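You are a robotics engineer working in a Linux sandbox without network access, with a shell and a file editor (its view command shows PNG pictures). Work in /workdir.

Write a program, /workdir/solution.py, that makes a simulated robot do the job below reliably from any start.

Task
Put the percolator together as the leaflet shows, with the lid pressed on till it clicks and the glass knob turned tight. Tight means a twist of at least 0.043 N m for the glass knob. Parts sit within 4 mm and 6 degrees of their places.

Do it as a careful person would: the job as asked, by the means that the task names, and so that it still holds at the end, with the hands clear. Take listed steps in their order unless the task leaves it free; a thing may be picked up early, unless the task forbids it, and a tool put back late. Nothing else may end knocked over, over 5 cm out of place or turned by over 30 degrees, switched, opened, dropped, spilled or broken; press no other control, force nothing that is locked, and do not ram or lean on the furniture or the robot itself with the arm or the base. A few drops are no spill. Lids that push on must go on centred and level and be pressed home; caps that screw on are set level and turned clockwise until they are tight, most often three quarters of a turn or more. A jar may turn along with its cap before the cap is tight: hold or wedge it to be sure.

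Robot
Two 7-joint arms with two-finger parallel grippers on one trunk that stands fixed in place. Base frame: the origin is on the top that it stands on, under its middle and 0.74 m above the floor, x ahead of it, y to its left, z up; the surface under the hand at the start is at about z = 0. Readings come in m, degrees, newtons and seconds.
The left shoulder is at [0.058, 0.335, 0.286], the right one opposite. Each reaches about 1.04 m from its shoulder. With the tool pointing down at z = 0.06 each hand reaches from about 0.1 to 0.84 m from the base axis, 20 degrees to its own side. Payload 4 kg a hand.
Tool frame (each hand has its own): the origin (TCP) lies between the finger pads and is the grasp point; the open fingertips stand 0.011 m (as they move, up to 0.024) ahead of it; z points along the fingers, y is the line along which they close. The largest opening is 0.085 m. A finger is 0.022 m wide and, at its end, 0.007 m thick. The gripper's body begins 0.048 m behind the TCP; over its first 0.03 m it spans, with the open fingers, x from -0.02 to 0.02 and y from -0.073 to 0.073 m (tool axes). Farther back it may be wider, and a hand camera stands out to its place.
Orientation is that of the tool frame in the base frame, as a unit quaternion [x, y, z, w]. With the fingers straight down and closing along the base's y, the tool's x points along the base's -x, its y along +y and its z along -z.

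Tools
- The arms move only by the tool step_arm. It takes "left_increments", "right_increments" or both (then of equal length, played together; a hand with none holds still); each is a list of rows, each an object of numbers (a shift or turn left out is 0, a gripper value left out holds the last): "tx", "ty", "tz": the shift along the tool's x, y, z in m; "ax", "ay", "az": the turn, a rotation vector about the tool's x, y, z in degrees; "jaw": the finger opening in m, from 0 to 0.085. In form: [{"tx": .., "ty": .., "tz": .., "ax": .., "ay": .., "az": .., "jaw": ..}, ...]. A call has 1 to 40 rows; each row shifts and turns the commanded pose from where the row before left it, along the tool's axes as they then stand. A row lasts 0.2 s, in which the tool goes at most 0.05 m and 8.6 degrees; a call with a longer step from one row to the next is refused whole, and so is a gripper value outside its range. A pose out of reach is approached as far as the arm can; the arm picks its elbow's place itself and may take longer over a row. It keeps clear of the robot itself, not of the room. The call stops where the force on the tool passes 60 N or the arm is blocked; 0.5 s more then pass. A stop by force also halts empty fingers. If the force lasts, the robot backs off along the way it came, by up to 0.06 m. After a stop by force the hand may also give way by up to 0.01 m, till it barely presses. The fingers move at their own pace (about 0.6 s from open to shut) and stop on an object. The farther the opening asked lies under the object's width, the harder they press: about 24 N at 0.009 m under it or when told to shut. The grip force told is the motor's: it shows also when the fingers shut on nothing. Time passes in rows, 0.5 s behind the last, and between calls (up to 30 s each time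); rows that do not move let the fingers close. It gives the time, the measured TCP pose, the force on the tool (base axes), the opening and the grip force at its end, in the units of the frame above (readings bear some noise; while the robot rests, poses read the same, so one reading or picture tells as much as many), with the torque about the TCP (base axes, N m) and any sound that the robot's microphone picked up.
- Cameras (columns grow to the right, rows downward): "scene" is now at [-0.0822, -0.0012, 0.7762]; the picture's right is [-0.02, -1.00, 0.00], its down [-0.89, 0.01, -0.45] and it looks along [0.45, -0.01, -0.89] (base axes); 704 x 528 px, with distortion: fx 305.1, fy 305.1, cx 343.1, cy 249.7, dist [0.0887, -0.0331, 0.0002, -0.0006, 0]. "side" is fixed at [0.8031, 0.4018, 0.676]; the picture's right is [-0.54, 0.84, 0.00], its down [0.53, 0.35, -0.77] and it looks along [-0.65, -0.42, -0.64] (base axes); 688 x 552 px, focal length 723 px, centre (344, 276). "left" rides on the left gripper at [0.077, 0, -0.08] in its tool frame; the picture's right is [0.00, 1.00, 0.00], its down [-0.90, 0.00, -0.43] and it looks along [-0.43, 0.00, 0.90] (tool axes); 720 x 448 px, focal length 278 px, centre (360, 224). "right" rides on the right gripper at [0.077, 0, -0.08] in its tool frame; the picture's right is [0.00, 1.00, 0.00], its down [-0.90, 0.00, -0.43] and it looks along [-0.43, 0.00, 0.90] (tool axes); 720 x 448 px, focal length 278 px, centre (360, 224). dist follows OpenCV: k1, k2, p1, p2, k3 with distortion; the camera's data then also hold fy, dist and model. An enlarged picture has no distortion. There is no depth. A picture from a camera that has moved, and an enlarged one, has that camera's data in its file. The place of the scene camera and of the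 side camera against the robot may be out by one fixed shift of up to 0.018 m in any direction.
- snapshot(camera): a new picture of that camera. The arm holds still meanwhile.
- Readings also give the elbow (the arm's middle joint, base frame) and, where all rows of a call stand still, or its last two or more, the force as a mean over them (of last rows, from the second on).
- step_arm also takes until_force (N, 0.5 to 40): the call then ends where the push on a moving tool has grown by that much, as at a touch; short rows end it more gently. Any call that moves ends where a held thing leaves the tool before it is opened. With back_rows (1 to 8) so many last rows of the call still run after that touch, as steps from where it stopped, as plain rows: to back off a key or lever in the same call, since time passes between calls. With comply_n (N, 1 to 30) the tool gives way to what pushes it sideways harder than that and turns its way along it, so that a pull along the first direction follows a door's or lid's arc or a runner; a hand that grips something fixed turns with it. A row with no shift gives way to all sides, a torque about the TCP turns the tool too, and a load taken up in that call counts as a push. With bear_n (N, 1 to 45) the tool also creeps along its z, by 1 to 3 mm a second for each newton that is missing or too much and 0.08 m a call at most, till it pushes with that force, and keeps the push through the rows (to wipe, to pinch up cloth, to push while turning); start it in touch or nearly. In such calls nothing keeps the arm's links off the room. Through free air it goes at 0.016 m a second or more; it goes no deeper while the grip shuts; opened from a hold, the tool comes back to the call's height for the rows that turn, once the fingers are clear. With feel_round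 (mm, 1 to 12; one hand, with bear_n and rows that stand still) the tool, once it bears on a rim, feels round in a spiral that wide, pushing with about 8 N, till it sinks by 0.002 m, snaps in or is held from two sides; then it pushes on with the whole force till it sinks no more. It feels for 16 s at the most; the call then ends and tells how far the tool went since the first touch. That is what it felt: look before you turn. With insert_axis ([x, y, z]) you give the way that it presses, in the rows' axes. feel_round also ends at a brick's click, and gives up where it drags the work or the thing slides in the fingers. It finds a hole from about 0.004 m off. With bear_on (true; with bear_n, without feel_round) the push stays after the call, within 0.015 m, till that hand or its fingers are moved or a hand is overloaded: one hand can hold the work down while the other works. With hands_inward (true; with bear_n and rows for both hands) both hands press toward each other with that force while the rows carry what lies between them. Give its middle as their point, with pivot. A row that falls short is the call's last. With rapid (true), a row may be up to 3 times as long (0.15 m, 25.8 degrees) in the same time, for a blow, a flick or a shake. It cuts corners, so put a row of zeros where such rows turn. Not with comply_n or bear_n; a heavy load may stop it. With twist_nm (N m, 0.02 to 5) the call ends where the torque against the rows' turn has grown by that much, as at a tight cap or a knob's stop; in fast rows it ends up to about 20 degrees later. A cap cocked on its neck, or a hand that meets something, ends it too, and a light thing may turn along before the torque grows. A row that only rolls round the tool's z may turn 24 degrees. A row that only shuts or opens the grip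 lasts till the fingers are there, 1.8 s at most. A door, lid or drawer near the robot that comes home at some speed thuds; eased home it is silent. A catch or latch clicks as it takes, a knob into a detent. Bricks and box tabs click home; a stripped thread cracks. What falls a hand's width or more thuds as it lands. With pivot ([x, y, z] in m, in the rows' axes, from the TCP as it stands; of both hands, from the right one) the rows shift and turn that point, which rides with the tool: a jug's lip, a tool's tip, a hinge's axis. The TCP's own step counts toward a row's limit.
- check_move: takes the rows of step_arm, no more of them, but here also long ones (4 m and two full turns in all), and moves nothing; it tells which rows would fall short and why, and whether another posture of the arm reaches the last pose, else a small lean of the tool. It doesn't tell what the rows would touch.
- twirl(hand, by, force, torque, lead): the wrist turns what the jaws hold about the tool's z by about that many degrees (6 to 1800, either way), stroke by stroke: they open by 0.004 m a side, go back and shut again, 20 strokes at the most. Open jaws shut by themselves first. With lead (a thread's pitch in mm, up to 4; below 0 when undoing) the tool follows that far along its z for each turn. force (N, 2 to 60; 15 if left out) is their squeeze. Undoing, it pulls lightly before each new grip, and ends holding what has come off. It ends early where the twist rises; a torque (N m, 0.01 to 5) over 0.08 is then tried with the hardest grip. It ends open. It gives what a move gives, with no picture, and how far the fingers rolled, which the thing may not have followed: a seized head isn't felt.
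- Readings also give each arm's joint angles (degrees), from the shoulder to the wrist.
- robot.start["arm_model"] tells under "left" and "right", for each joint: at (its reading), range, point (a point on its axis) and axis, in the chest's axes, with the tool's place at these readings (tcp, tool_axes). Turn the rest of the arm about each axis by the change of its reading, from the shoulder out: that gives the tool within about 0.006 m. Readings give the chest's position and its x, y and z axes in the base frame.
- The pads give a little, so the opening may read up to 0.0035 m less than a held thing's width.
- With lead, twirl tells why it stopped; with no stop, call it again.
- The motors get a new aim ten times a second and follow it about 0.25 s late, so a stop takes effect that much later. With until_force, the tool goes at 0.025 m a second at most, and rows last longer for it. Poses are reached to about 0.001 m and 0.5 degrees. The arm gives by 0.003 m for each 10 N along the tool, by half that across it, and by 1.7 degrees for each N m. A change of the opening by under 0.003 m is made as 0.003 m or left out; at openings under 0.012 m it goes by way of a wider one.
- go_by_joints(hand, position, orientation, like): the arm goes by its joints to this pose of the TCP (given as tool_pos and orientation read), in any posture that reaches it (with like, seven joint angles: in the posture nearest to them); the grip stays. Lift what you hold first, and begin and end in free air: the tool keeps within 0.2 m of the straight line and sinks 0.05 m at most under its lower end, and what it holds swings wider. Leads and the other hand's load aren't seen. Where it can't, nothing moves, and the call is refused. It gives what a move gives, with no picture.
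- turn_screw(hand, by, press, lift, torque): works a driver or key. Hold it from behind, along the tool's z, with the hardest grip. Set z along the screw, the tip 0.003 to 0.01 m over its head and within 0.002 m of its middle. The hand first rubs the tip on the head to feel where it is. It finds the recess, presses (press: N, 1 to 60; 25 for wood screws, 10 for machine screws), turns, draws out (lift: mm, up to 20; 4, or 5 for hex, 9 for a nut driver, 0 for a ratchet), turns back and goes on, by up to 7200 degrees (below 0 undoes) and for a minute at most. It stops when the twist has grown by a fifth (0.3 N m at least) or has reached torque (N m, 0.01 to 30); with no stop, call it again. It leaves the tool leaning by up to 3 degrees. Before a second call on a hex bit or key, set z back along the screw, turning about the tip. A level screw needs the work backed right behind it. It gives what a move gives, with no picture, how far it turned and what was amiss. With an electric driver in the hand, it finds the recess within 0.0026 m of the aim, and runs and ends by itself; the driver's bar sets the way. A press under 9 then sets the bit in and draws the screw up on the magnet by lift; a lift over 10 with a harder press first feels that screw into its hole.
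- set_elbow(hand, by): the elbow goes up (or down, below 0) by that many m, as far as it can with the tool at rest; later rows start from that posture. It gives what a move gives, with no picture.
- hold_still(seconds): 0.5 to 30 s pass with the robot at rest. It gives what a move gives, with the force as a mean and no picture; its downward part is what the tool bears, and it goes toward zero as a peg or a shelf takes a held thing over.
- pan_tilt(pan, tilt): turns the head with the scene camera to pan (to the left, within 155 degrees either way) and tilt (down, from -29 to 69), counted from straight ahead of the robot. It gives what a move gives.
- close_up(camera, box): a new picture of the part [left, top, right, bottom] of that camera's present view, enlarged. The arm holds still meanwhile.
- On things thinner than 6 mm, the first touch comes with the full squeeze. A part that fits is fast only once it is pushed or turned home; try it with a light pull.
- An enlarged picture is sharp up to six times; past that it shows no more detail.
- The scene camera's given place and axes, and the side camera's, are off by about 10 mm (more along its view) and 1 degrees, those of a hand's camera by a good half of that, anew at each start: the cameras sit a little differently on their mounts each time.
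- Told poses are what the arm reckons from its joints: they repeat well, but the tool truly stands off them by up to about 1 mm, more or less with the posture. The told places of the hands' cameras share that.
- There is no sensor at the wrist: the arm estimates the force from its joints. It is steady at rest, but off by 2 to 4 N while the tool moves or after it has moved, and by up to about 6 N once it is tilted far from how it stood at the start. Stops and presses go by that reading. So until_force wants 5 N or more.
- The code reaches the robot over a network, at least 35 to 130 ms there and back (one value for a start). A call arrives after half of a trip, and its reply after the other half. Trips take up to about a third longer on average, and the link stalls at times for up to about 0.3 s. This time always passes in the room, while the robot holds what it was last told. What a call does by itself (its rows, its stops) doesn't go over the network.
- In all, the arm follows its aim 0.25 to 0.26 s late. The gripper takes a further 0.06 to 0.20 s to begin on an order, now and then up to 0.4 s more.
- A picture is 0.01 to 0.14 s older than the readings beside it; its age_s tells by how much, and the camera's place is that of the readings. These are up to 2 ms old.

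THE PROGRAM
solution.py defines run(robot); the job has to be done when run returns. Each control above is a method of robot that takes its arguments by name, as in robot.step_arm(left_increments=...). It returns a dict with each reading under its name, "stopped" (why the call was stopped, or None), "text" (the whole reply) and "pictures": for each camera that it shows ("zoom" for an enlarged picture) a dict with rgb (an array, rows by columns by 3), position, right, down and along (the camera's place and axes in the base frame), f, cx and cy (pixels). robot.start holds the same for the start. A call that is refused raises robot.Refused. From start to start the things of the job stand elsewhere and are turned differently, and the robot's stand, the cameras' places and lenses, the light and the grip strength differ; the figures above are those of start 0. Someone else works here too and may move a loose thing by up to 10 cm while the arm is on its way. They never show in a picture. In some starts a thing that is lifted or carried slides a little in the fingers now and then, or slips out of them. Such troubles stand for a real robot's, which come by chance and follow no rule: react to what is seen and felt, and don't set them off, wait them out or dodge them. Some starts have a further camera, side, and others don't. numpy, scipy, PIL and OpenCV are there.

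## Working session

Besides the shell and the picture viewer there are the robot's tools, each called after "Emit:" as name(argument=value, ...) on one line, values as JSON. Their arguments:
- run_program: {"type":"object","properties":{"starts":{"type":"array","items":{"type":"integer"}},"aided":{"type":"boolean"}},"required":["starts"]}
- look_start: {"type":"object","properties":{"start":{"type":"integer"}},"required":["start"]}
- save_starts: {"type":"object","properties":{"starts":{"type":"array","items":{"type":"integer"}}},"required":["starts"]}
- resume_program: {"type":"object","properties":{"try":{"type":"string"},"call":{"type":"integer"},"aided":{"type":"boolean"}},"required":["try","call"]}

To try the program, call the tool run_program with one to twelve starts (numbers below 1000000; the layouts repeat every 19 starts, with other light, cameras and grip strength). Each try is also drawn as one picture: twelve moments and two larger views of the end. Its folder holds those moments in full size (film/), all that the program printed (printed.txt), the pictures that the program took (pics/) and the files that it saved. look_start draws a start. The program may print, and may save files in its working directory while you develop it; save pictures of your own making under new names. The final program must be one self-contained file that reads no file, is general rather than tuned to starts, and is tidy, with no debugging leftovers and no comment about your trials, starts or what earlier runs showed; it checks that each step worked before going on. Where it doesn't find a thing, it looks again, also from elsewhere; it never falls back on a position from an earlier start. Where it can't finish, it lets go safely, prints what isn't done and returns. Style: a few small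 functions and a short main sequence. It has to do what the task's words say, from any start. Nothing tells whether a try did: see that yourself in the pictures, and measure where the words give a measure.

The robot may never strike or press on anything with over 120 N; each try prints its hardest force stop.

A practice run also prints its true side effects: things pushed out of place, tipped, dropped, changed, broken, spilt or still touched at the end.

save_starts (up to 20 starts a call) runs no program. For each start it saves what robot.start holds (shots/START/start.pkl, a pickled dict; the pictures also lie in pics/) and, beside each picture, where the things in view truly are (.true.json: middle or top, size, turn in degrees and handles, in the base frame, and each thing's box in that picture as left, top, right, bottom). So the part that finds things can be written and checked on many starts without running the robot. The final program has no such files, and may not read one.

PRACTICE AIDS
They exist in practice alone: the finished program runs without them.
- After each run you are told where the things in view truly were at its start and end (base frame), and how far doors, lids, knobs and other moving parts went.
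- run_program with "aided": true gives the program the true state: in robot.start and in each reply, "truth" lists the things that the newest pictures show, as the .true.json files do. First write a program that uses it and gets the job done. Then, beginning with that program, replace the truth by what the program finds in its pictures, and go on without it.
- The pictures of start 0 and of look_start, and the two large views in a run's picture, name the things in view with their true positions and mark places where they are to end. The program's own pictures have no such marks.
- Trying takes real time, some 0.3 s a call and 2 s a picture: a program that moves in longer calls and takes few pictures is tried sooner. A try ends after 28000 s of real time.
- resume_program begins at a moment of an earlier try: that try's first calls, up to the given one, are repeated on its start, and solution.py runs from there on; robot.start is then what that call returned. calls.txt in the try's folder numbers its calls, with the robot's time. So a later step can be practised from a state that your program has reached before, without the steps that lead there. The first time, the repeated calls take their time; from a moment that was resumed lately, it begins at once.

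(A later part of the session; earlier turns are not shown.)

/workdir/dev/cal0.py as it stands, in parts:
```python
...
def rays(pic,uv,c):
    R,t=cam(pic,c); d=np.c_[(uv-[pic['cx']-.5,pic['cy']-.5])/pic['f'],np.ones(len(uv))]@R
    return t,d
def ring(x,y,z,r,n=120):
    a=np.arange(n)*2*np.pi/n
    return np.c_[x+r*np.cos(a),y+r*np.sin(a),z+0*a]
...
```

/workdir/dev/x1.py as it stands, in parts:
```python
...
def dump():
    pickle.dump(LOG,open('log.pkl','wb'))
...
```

```bash
cd /workdir; grep -v "^   NOTE \['hardest press of base, trunk or arm so far: 66 N', 'stops so far: 1'\]" runs/008_start4/printed.txt | grep -B3 -A2 "NOTE" | cut -c1-250
```

```text
left go [0.36, 0.0, 0.3431, 0.0, 0.0, 0.0] err [0.4 1.1 0.6] [-0.2  0.1  0. ] t 124.0 [12.6, 27.9, -58.2, 76.3, 23.4, 88.1, -68.2] [0.4, 0.2, 0.9] 0.0136 21.7
left go [0.36, 0.0, 0.3431, -90.0, 0.0, 0.0] err [0.2 0.5 0. ] [ 0.1  0.4 -0.5] t 128.0 [6.4, 38.7, -81.6, 76.2, 38.4, 95.2, 8.2] [0.0, -0.3, -0.3] 0.0136 22.4
left go [0.36, 0.0154, 0.3375, -90.0, 40.0, 0.0] err [-0.4  0.2 -0.2] [0.3 0.5 0. ] t 129.8 [-35.4, 50.5, -108.9, 108.8, 39.9, 52.0, 11.3] [0.2, -0.2, 0.0] 0.0136 22.5
   NOTE ['heard: thud', 'stopped in row 8 (left hand): the held thing left the tool; the commanded pose is now the measured one']
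left go [0.36, 0.1, 0.33, 0.0, 0.0, 0.0] err [ -0.4 -53.5   4.6] [-12.9  23.2  55.7] t 132.0 [-39.2, 25.7, -103.2, 107.7, 32.2, 54.9, -16.3] [0.2, -0.9, 1.3] 0.0 18.5
left go [0.301, 0.189, 0.33, 0.0, 0.0, 0.0] err [-0.6  0.   0.1] [-0.1  0.  -0.1] t 135.0 [-61.1, 14.1, -105.2, 104.6, 13.7, 79.4, -47.2] [-0.2, -1.1, 0.1] 0.0 17.9
--
left go [0.248, -0.227, 0.22, -60.0, 0.0, 0.0] err [0.6 1.1 0.8] [-0.1 -0.1  0.1] t 219.9 [47.9, 54.3, -61.9, 59.4, 45.8, 88.2, -37.2] [0.1, -0.3, 2.0] 0.0405 0.0
left go [0.33, 0.2, 0.3, 0.0, 0.0, 0.0] err [-0.4  0.1  1.5] [0.2 0.2 0.1] t 223.0 [-50.2, 14.6, -90.0, 106.2, 15.4, 74.3, -43.9] [-0.2, -1.1, 1.2] 0.0405 0.0
left go [0.36, 0.25, 0.3, -90.0, 45.0, 0.0] err [-0.3  0.9  1.8] [-0.   0.2  0. ] t 227.5 [-63.8, 80.3, -127.9, 113.8, 42.0, 78.7, 26.1] [0.6, 0.0, 1.7] 0.0405 0.0
   NOTE ['hardest press of base, trunk or arm so far: 66 N', 'stops so far: 1', 'stopped in row 7 (left hand): the arm was blocked (upper arm on something outside); the commanded pose is now the measured one']
left go [0.36, 0.1, 0.24, -90.0, 90.0, 0.0] err [-0.6 10.8  3.9] [-0.5 -6.2  1.2] t 229.6 [-58.5, 114.1, -108.5, 130.5, 60.6, 42.4, 33.5] [2.6, -1.8, 0.8] 0.0405 0.0
right go [0.388, -0.369, 0.2, 0.0, 0.0, 0.0] err [-0.8 -0.9  2.6] [ 0.2  0.  -0.1] t 231.9 [-34.2, 13.2, -32.0, 115.1, 8.4, 54.0, -2.0] [-1.2, 1.0, 0.9] 0.05 0.1
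```

View /workdir/runs/008_start4/film.png

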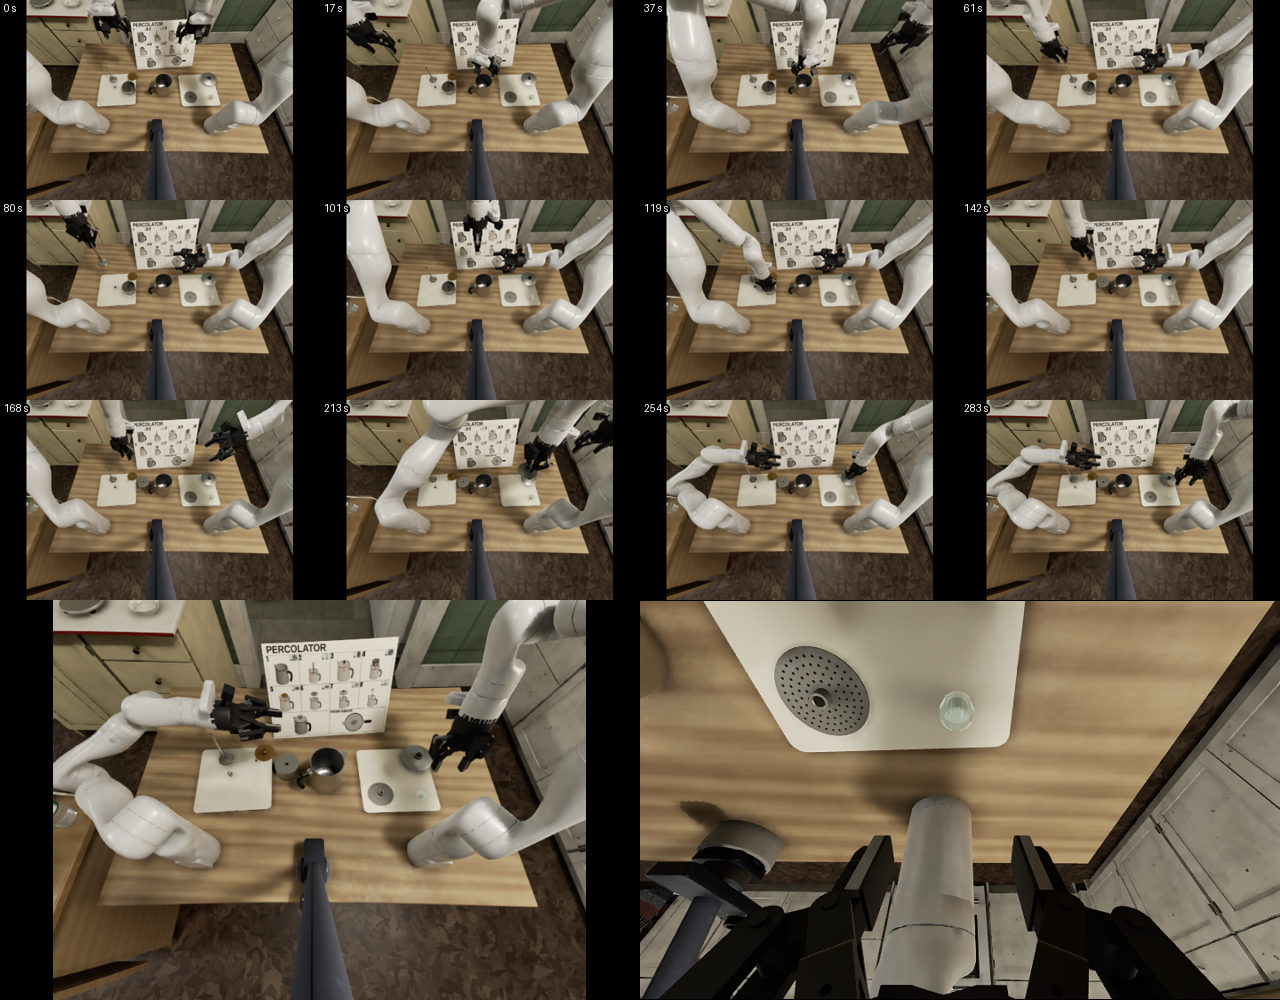

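View /workdir/w/a.png

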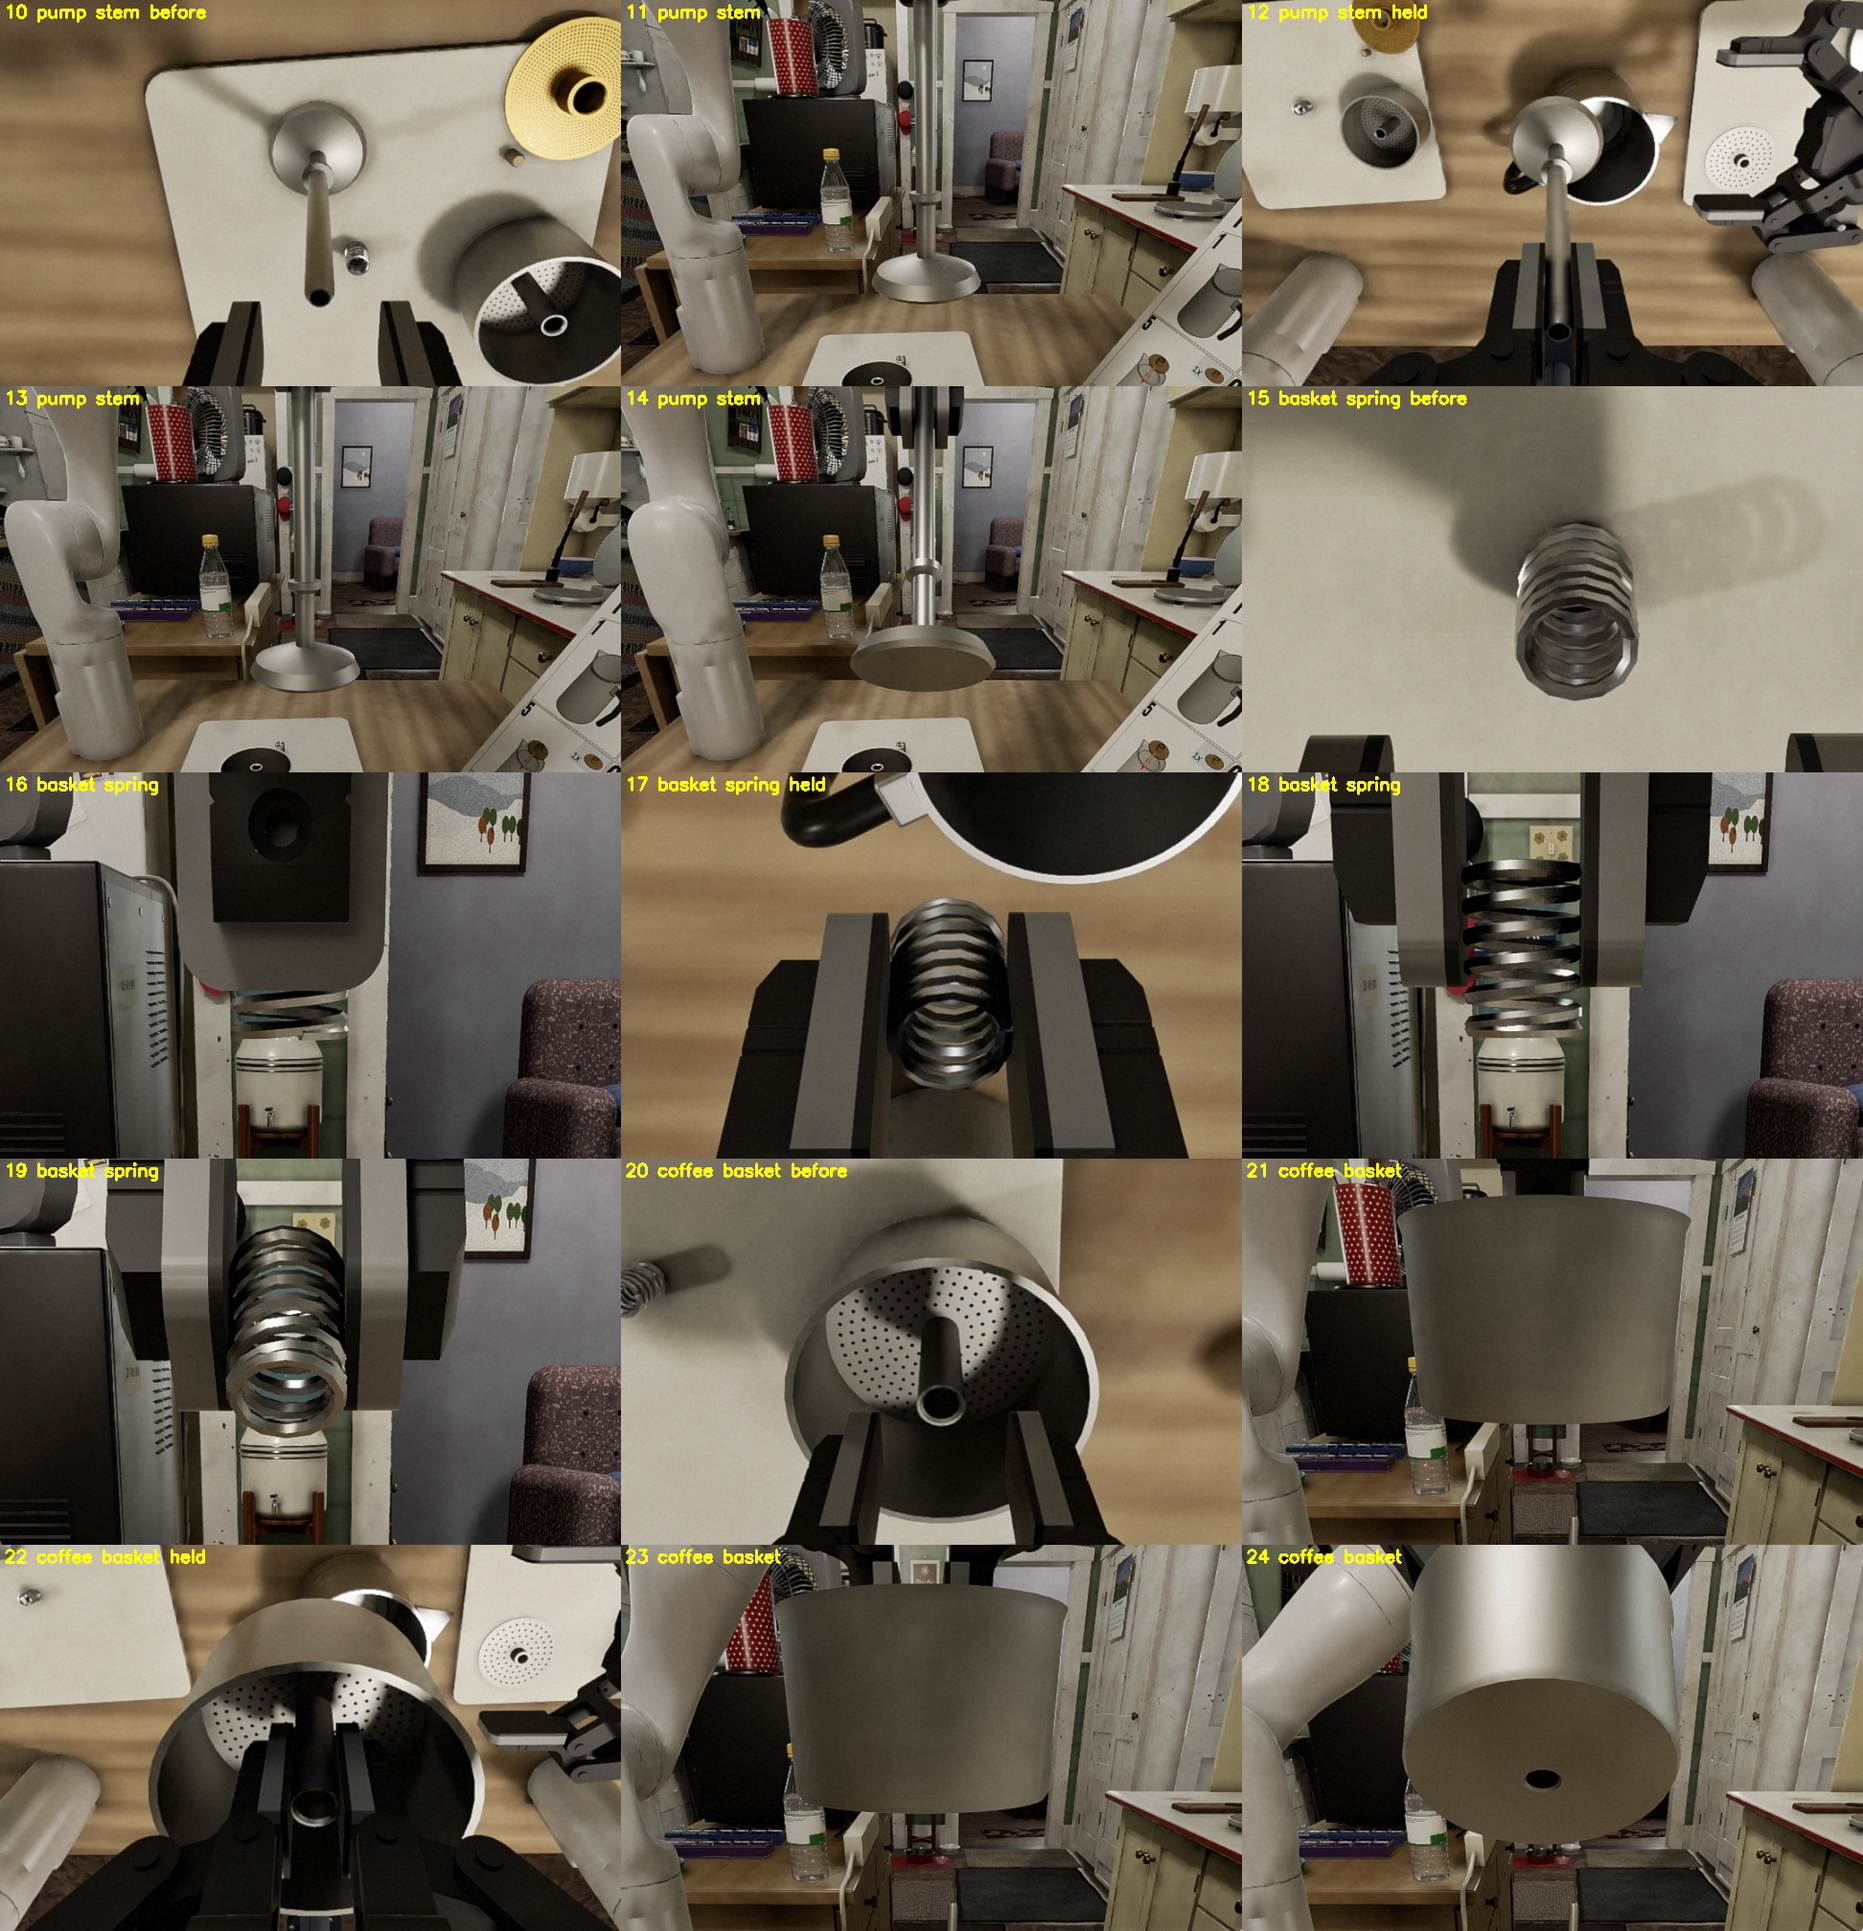

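View /workdir/w/b.png

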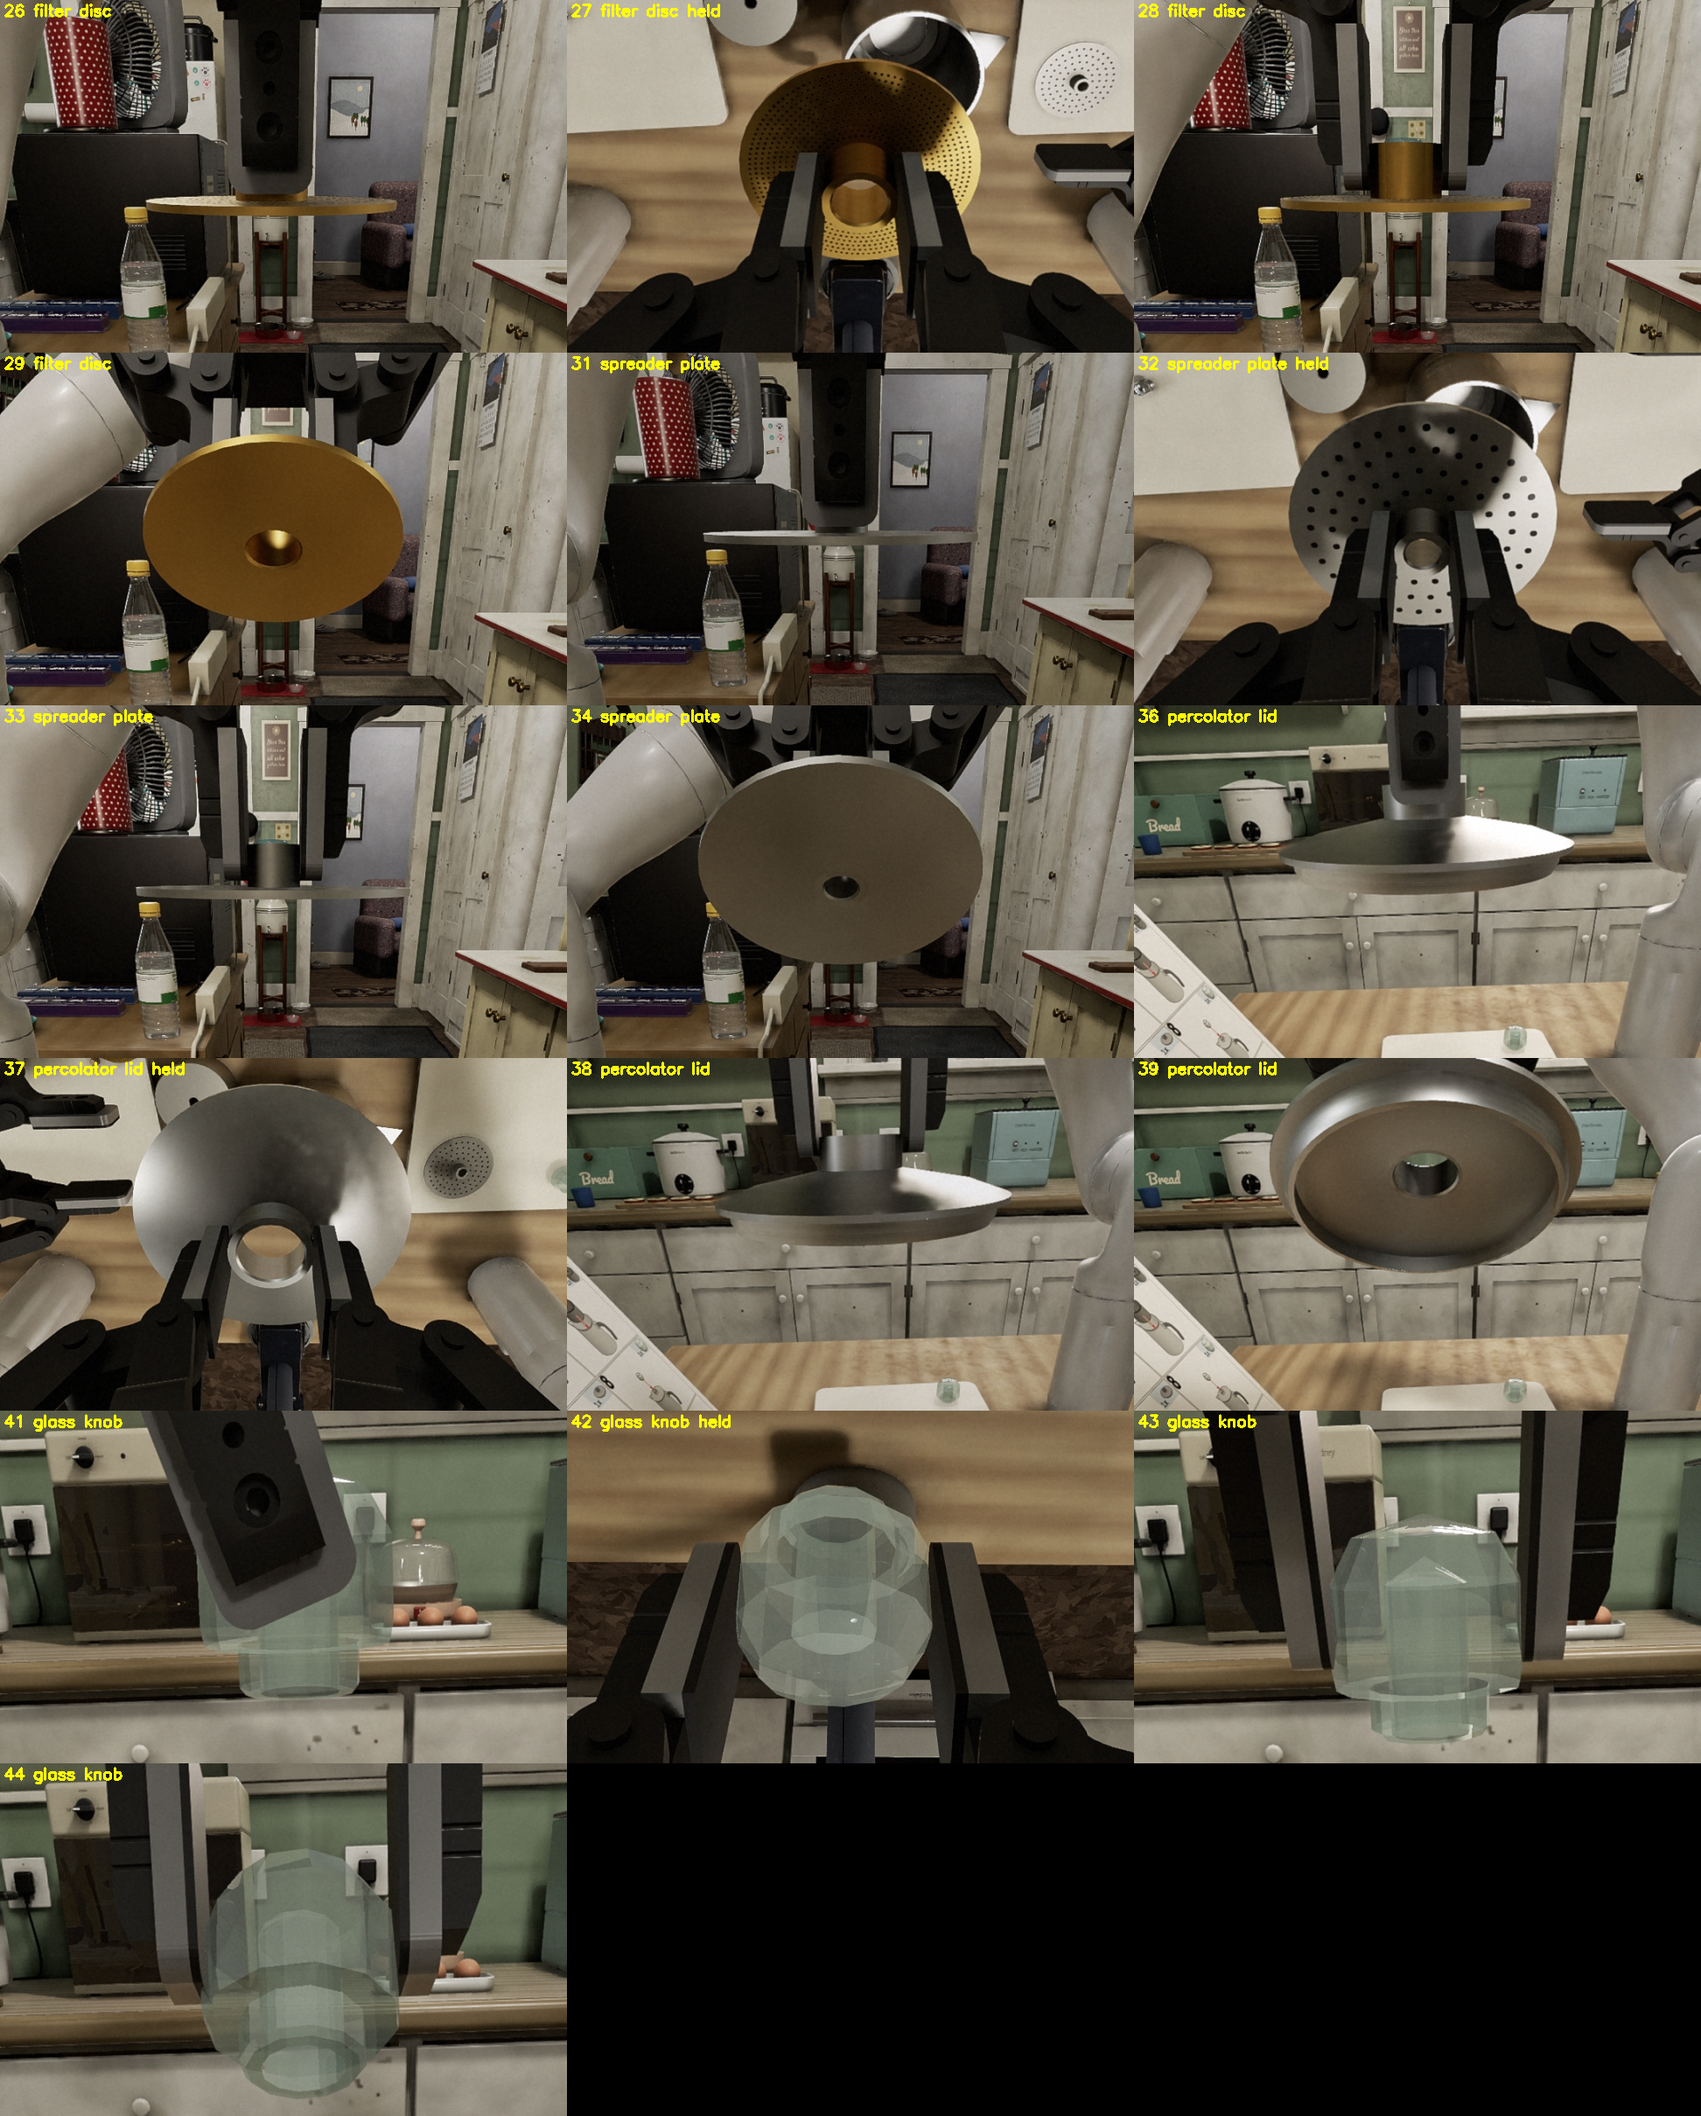

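```bash
cd /workdir; cat > dev/v1.py <<'E'
import cv2
import numpy as np
from scipy.spatial.transform import Rotation as Rot
UP=np.array([0.,0,1])
PROFILE={
'pot':[(0,0),(54,0),(56.5,4),(52.5,126),(53,129),(49.6,129),(53,4),(0,4)],
'stem':[(0,0),(27,0),(24,5),(4.4,12),(4.4,39),(8,42),(8,45),(4.4,45),(4.4,138),(3.2,142),(2.6,142),(2.6,120),(0,120)],
'spring':[(5.3,0),(7.2,0),(7.2,18),(5.3,18)],
'basket':[(5.2,0),(41,0),(42,48),(43,50),(40.3,50),(39.5,2),(6.8,2),(6.8,48),(5.2,48)],
'filter':[(8,0),(37.5,0),(37.5,2),(10.5,2),(10.5,16),(8,16)],
'spreader':[(5.5,0),(44.5,0),(44.5,2),(8.8,2),(8.8,14),(5.5,14)],
'lid':[(11.3,7),(46,5),(46,0),(48.5,0),(49.3,6),(53.5,6),(53.5,8),(14.2,18),(14.2,28),(11.3,28)],
'knob':[(7,0),(10.3,0),(10.3,8),(16,8),(16.8,20),(12,28),(0,31),(0,24),(7,22)],
}
def unit(v): return v/(np.linalg.norm(v,axis=-1,keepdims=True)+1e-12)
def basis(u):
    a=unit(np.cross(u,[0.3,0.9,0.1] if abs(u[1])<0.8 else [1,0,0])); return np.array([a,np.cross(u,a),u])
_S={}
def sdf(name):
    key=(name,str(PROFILE[name]))
    if key not in _S:
        P=np.array(PROFILE[name],float)
        m=np.zeros((1000,800),np.uint8)
        for s in (1,-1): cv2.fillPoly(m,[np.round((P*[s,1]+[100,50])*4*16).astype(np.int32)],1,shift=4)
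        d=cv2.distanceTransform(1-m,cv2.DIST_L2,5)-cv2.distanceTransform(m,cv2.DIST_L2,5)
        _S[key]=(d[:,400:]+0.5)/4000
    return _S[key]
def distance(name,o,u,X):
    d=X-o; h=d@u; r=np.sqrt(np.maximum((d*d).sum(-1)-h*h,0))
    i=(h+.05)*4000;j=r*4000
    I=np.clip(i,0,999);J=np.minimum(j,399)
    return sdf(name)[(I+.5).astype(int),(J+.5).astype(int)]+np.hypot(i-I,j-J)/4000
class View:
    def __init__(s,pic,mount=np.zeros(6)):
        s.pic=pic; s.f=pic['f']; s.c=np.array([pic['cx'],pic['cy']])-.5
        s.axes=Rot.from_matrix([pic['right'],pic['down'],pic['along']]).as_matrix()
        s.mount(mount)
        s.im=cv2.GaussianBlur(np.sqrt(pic['rgb'].astype(np.float32)/255+0.02),(0,0),0.9)
        s.size=np.array(s.im.shape[1::-1])
    def mount(s,m):
        s.R=Rot.from_rotvec(m[:3]).as_matrix()@s.axes; s.eye=s.pic['position']+m[3:]@s.axes; return s
    def project(s,P):
        d=(P-s.eye)@s.R.T
        return d[...,:2]/d[...,2:]*s.f+s.c
def outline(name,o,u,eye,prof=None,hide=True):
    """returns ids (vertex a, vertex b, frac, angle, is_ring)"""
    P=np.array(PROFILE[name] if prof is None else prof,float)/1e3; B=basis(u); e=B@(eye-o); out=[]
    for i,(r,h) in enumerate(P):
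        j=(i+1)%len(P); r1,h1=P[j]
        if r>0:
            n=int(np.clip(2*np.pi*r/0.002,32,120)); out+=[(i,i,0,a,1) for a in np.arange(n)*2*np.pi/n]
        if abs(h1-h)>0.003 and r+r1>0:
            c=(r+(r1-r)/(h1-h)*(e[2]-h))/np.hypot(*e[:2])
            if abs(c)<1:
                n=int(abs(h1-h)/0.0015)
                out+=[(i,j,t,np.arctan2(e[1],e[0])+s*np.arccos(c),0) for s in (1,-1) for t in (np.arange(n)+.5)/n]
    ids=np.array(out)
    X,T=points(ids,P,o,B)
    if hide and name!='knob':
        ray=X[:,None]+unit(eye-X)[:,None]*np.arange(0.0008,0.15,0.0008)[None,:,None]
        ids=ids[distance(name,o,u,ray).min(1)>-0.0002]
    return ids
def points(ids,P,o,B):
    a=P[ids[:,0].astype(int)];b=P[ids[:,1].astype(int)];q=a+(b-a)*ids[:,2:3];c,s=np.cos(ids[:,3]),np.sin(ids[:,3])
    X=np.c_[q[:,0]*c,q[:,0]*s,q[:,1]]
    T=np.where(ids[:,4:]>0,np.c_[-s,c,0*c],unit(np.c_[(b-a)[:,0]*c,(b-a)[:,0]*s,(b-a)[:,1]]))
    return o+X@B,T@B
def search(v,X,T,reach):
    p=v.project(X); t=unit(v.project(X+1e-4*T)-p); n=t[:,::-1]*[1,-1]
    s=np.arange(-reach-1,reach+1.01,0.25)
    q=(p[:,None]+n[:,None]*s[None,:,None]).astype(np.float32)
    val=sum(cv2.remap(v.im,q+(k*t[:,None]).astype(np.float32),None,cv2.INTER_CUBIC,borderMode=cv2.BORDER_REPLICATE) for k in (-2,0,2))/3
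    g=np.linalg.norm(val[:,4:]-val[:,:-4],axis=2); s=s[2:-2]
    peak=(g[:,1:-1]>=g[:,2:])&(g[:,1:-1]>g[:,:-2]); g=g[:,1:-1]*peak; s=s[1:-1]
    w=g/(g+0.03)*np.exp(-(s/reach)**2*1.5)
    k=w.argmax(1); st=g[np.arange(len(k)),k]
    inside=((p>3)&(p<v.size-4)).all(1)
    return p+n*s[k][:,None],n,st*inside,inside
def draw(v,name,o,u,prof=None):
    im=v.pic['rgb'][:,:,::-1].copy(); P=np.array(PROFILE[name] if prof is None else prof,float)/1e3
    X,T=points(outline(name,o,u,v.eye,prof),P,o,basis(u))
    for p in v.project(X): cv2.circle(im,tuple(np.round(p*16).astype(int).tolist()),10,(0,0,255),-1,cv2.LINE_AA,4)
    return im
E
cat > dev/cal1.py <<'E'
import sys,pickle;sys.path[:0]=['dev','w']
from v1 import *
from cal0 import search as s0,rays,ring
from scipy.optimize import least_squares
def calib(L,c):
    x=np.r_[np.zeros(6),c,.0496,.129]
    def res(x):
        o=[]
        for l,e in zip(L,E):
            t,d=rays(l['pic'],e,x[:6]); P=t+d*((x[9]-t[2])/d[:,2:])
            o.append(np.hypot(*(P[:,:2]-x[6:8]).T)-x[8])
        return np.r_[np.concatenate(o),(x[9]-.129)*ZW]*1e3
    for rng in (40,20,6,3):
        E=[s0(l['pic'],ring(*x[6:8],x[9],x[8]),x[:6],rng,1) for l in L]
        r=least_squares(res,x,loss='soft_l1',f_scale=rng/20,x_scale=1e-3); x=r.x
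    print(np.degrees(x[:3]).round(3),(x[3:]*1e3).round(2),np.median(abs(r.fun)).round(3))
    return x
if __name__=='__main__':
    L=pickle.load(open('runs/008_start4/log.pkl','rb'))
    for ZW in (0.01,100):
        M={h:calib([l for l in L if l['name']=='pot' and l['hand']==h],[.3042,-.0405]) for h in ('left','right')}
    pickle.dump(M,open('w/cal8.pkl','wb'))
E
python3 dev/cal1.py
```

```text
[-0.105  0.62  -0.299] [ -0.38  -2.84  -1.43 303.6  -39.98  49.76 127.05] 0.008
[ 0.121  0.206 -0.022] [  4.51   1.81  -3.76 303.85 -40.06  49.57 129.52] 0.076
[ 0.074  0.619 -0.317] [ -0.38  -2.76  -1.99 303.53 -39.89  49.43 129.  ] 0.097
[ 0.066  0.21  -0.007] [  4.54   1.82  -3.63 303.87 -40.04  49.66 129.  ] 0.072
```

```bash
cd /workdir && ls && ls dev w runs && cat dev/x1.py
```

```text
dev
pics
runs
shots
solution.py
start0
w
dev:
cal0.py
cal1.py
v1.py
x0.py
x1.py

runs:
003_start0
004_start0
005_start0
006_start10
006_start17
006_start6
007_start0
008_start4

w:
a.png
b.png
c.png
cal0.npy
cal8.pkl
sheet.py
sheet0.png
sheet1.png
sheet2.png
sheet3.png
import numpy as np, cv2, pickle, time
from scipy.spatial.transform import Rotation as Rot
FLIP=np.diag([1.,-1,-1])
def frame(q):
    return Rot.from_euler('z',q[3],degrees=True).as_matrix()@FLIP@Rot.from_euler('YX',q[4:6],degrees=True).as_matrix()
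STATE={}
class Arm:
    def __init__(s,robot,h):
        s.r=robot;s.h=h;STATE['last']=robot.start; s.side=1 if h=='left' else -1
        s.q=None; s.sync()
    @property
    def last(s): return STATE['last']
    def pose(s):
        return np.array(s.last[s.h+'_tool_pos']),Rot.from_quat(s.last[s.h+'_orientation']).as_matrix()
    def sync(s):
        p,R=s.pose()
        e=Rot.from_matrix(R@FLIP).as_euler('ZYX',degrees=True)*[1,-1,1]
        ref=np.degrees(np.arctan2(p[1]-s.side*.335,p[0]-.058))-s.side*s.last[s.h+'_joint angles'][6] if s.q is None else s.q[3]
        e[0]+=360*np.round((ref-e[0])/360)
        s.q=np.r_[p,e]
    def rows(s,q1,step=0.04,ang=7):
        q0=s.q
        n=int(max(1,np.ceil(np.linalg.norm(q1[:3]-q0[:3])/step),np.ceil(np.abs(q1[3:]-q0[3:]).sum()/ang)))
        Q=np.linspace(q0,q1,n+1); out=[]
        for a,b in zip(Q,Q[1:]):
            R=frame(a)
            out.append(dict(zip(('tx','ty','tz','ax','ay','az'),map(float,[*(R.T@(b-a)[:3]),*Rot.from_matrix(R.T@frame(b)).as_rotvec(degrees=True)]))))
        return out
    def step(s,rows,**k):
        STATE['last']=s.r.step_arm(**{s.h+'_increments':rows},**k)
        t=s.last['text'].split('head pan')[1].split('\n')[1:]
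        if t: print('   NOTE',t)
        return s.last
    def go(s,q,jaw=None,step=0.04,**k):
        q=np.r_[q,np.zeros(6-len(q))].astype(float)
        rows=s.rows(q,step)
        if jaw is not None: rows[0]['jaw']=jaw
        for i in range(0,len(rows),40):
            s.step(rows[i:i+40],**k)
            if s.last['stopped']: break
        p,Q=s.pose(); s.q=q
        print(s.h,'go',q.round(4).tolist(),'err',((p-q[:3])*1e3).round(1),Rot.from_matrix(frame(q).T@Q).as_rotvec(degrees=True).round(1),'t',s.last['t'],s.last[s.h+'_joint angles'],s.last[s.h+'_ft_force'],s.last[s.h+'_gripper_width'],s.last[s.h+'_finger_force'])
        if s.last['stopped'] or np.linalg.norm(p-q[:3])>0.005: s.sync()
        return s.last
    def jaw(s,w):
        s.step([{'jaw':w}]); print(s.h,'jaw',w,s.last[s.h+'_gripper_width'],s.last[s.h+'_finger_force'],s.last[s.h+'_ft_force'])
    def up(s,z,**k):
        return s.go(np.r_[s.q[:2],z,s.q[3:]],**k)
def proj(pic,P):
    d=np.asarray(P)-pic['position']
    z=d@pic['along']
    return np.stack([pic['cx']+pic['f']*(d@pic['right'])/z,pic['cy']+pic['f']*(d@pic['down'])/z],-1)
LOG=[]
def handcam(a):
    p,R=a.pose()
    return dict(position=p+R@[.077,0,-.08],right=R@[0,1,0],down=R@[-.9026,0,-.4305],along=R@[-.4305,0,.9026],f=278,cx=360,cy=224)
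def shot(a,name,P=None,rad=None):
    if P is None:
        r=a.r.snapshot(camera=a.h); pic=r['pictures'][a.h]
    else:
        c=handcam(a);u,v=proj(c,P);w=rad*278/((np.array(P)-c['position'])@c['along'])
        w=min(max(w,37),223);W=w*720/448
        u=np.clip(u,W,720-W);v=np.clip(v,w,448-w)
        r=a.r.close_up(camera=a.h,box=[int(u-W),int(v-w),int(u+W),int(v+w)]); pic=r['pictures']['zoom']
    LOG.append(dict(name=name,hand=a.h,pic=pic,read={k:v for k,v in a.last.items() if k!='pictures'},truth=r.get('truth')))
    return pic
def dump():
    pickle.dump(LOG,open('log.pkl','wb'))
def truth(r):
    return {t['name']:t for t in r['truth']}
def potaxis(T):
    t=T['percolator pot'];a=np.radians(t['yaw'])
    return np.array([t['centre'][0]-0.0175*np.cos(a),t['centre'][1]-0.0175*np.sin(a),0.129])
def calviews(a,pot):
    hd=np.degrees(np.arctan2(pot[1]-a.side*.335,pot[0]-.058))
    for yaw,d,z,lean in ((-100,0,0.22,0),(0,0.0,0.26,0),(100,0,0.22,0),(0,0.07,0.2,0),(0,0.0,0.18,25)):
        y=hd+yaw*a.side
        a.go([pot[0]-d*np.cos(np.radians(y)),pot[1]-d*np.sin(np.radians(y)),z,y,lean])
        shot(a,'pot',pot,0.07)
```

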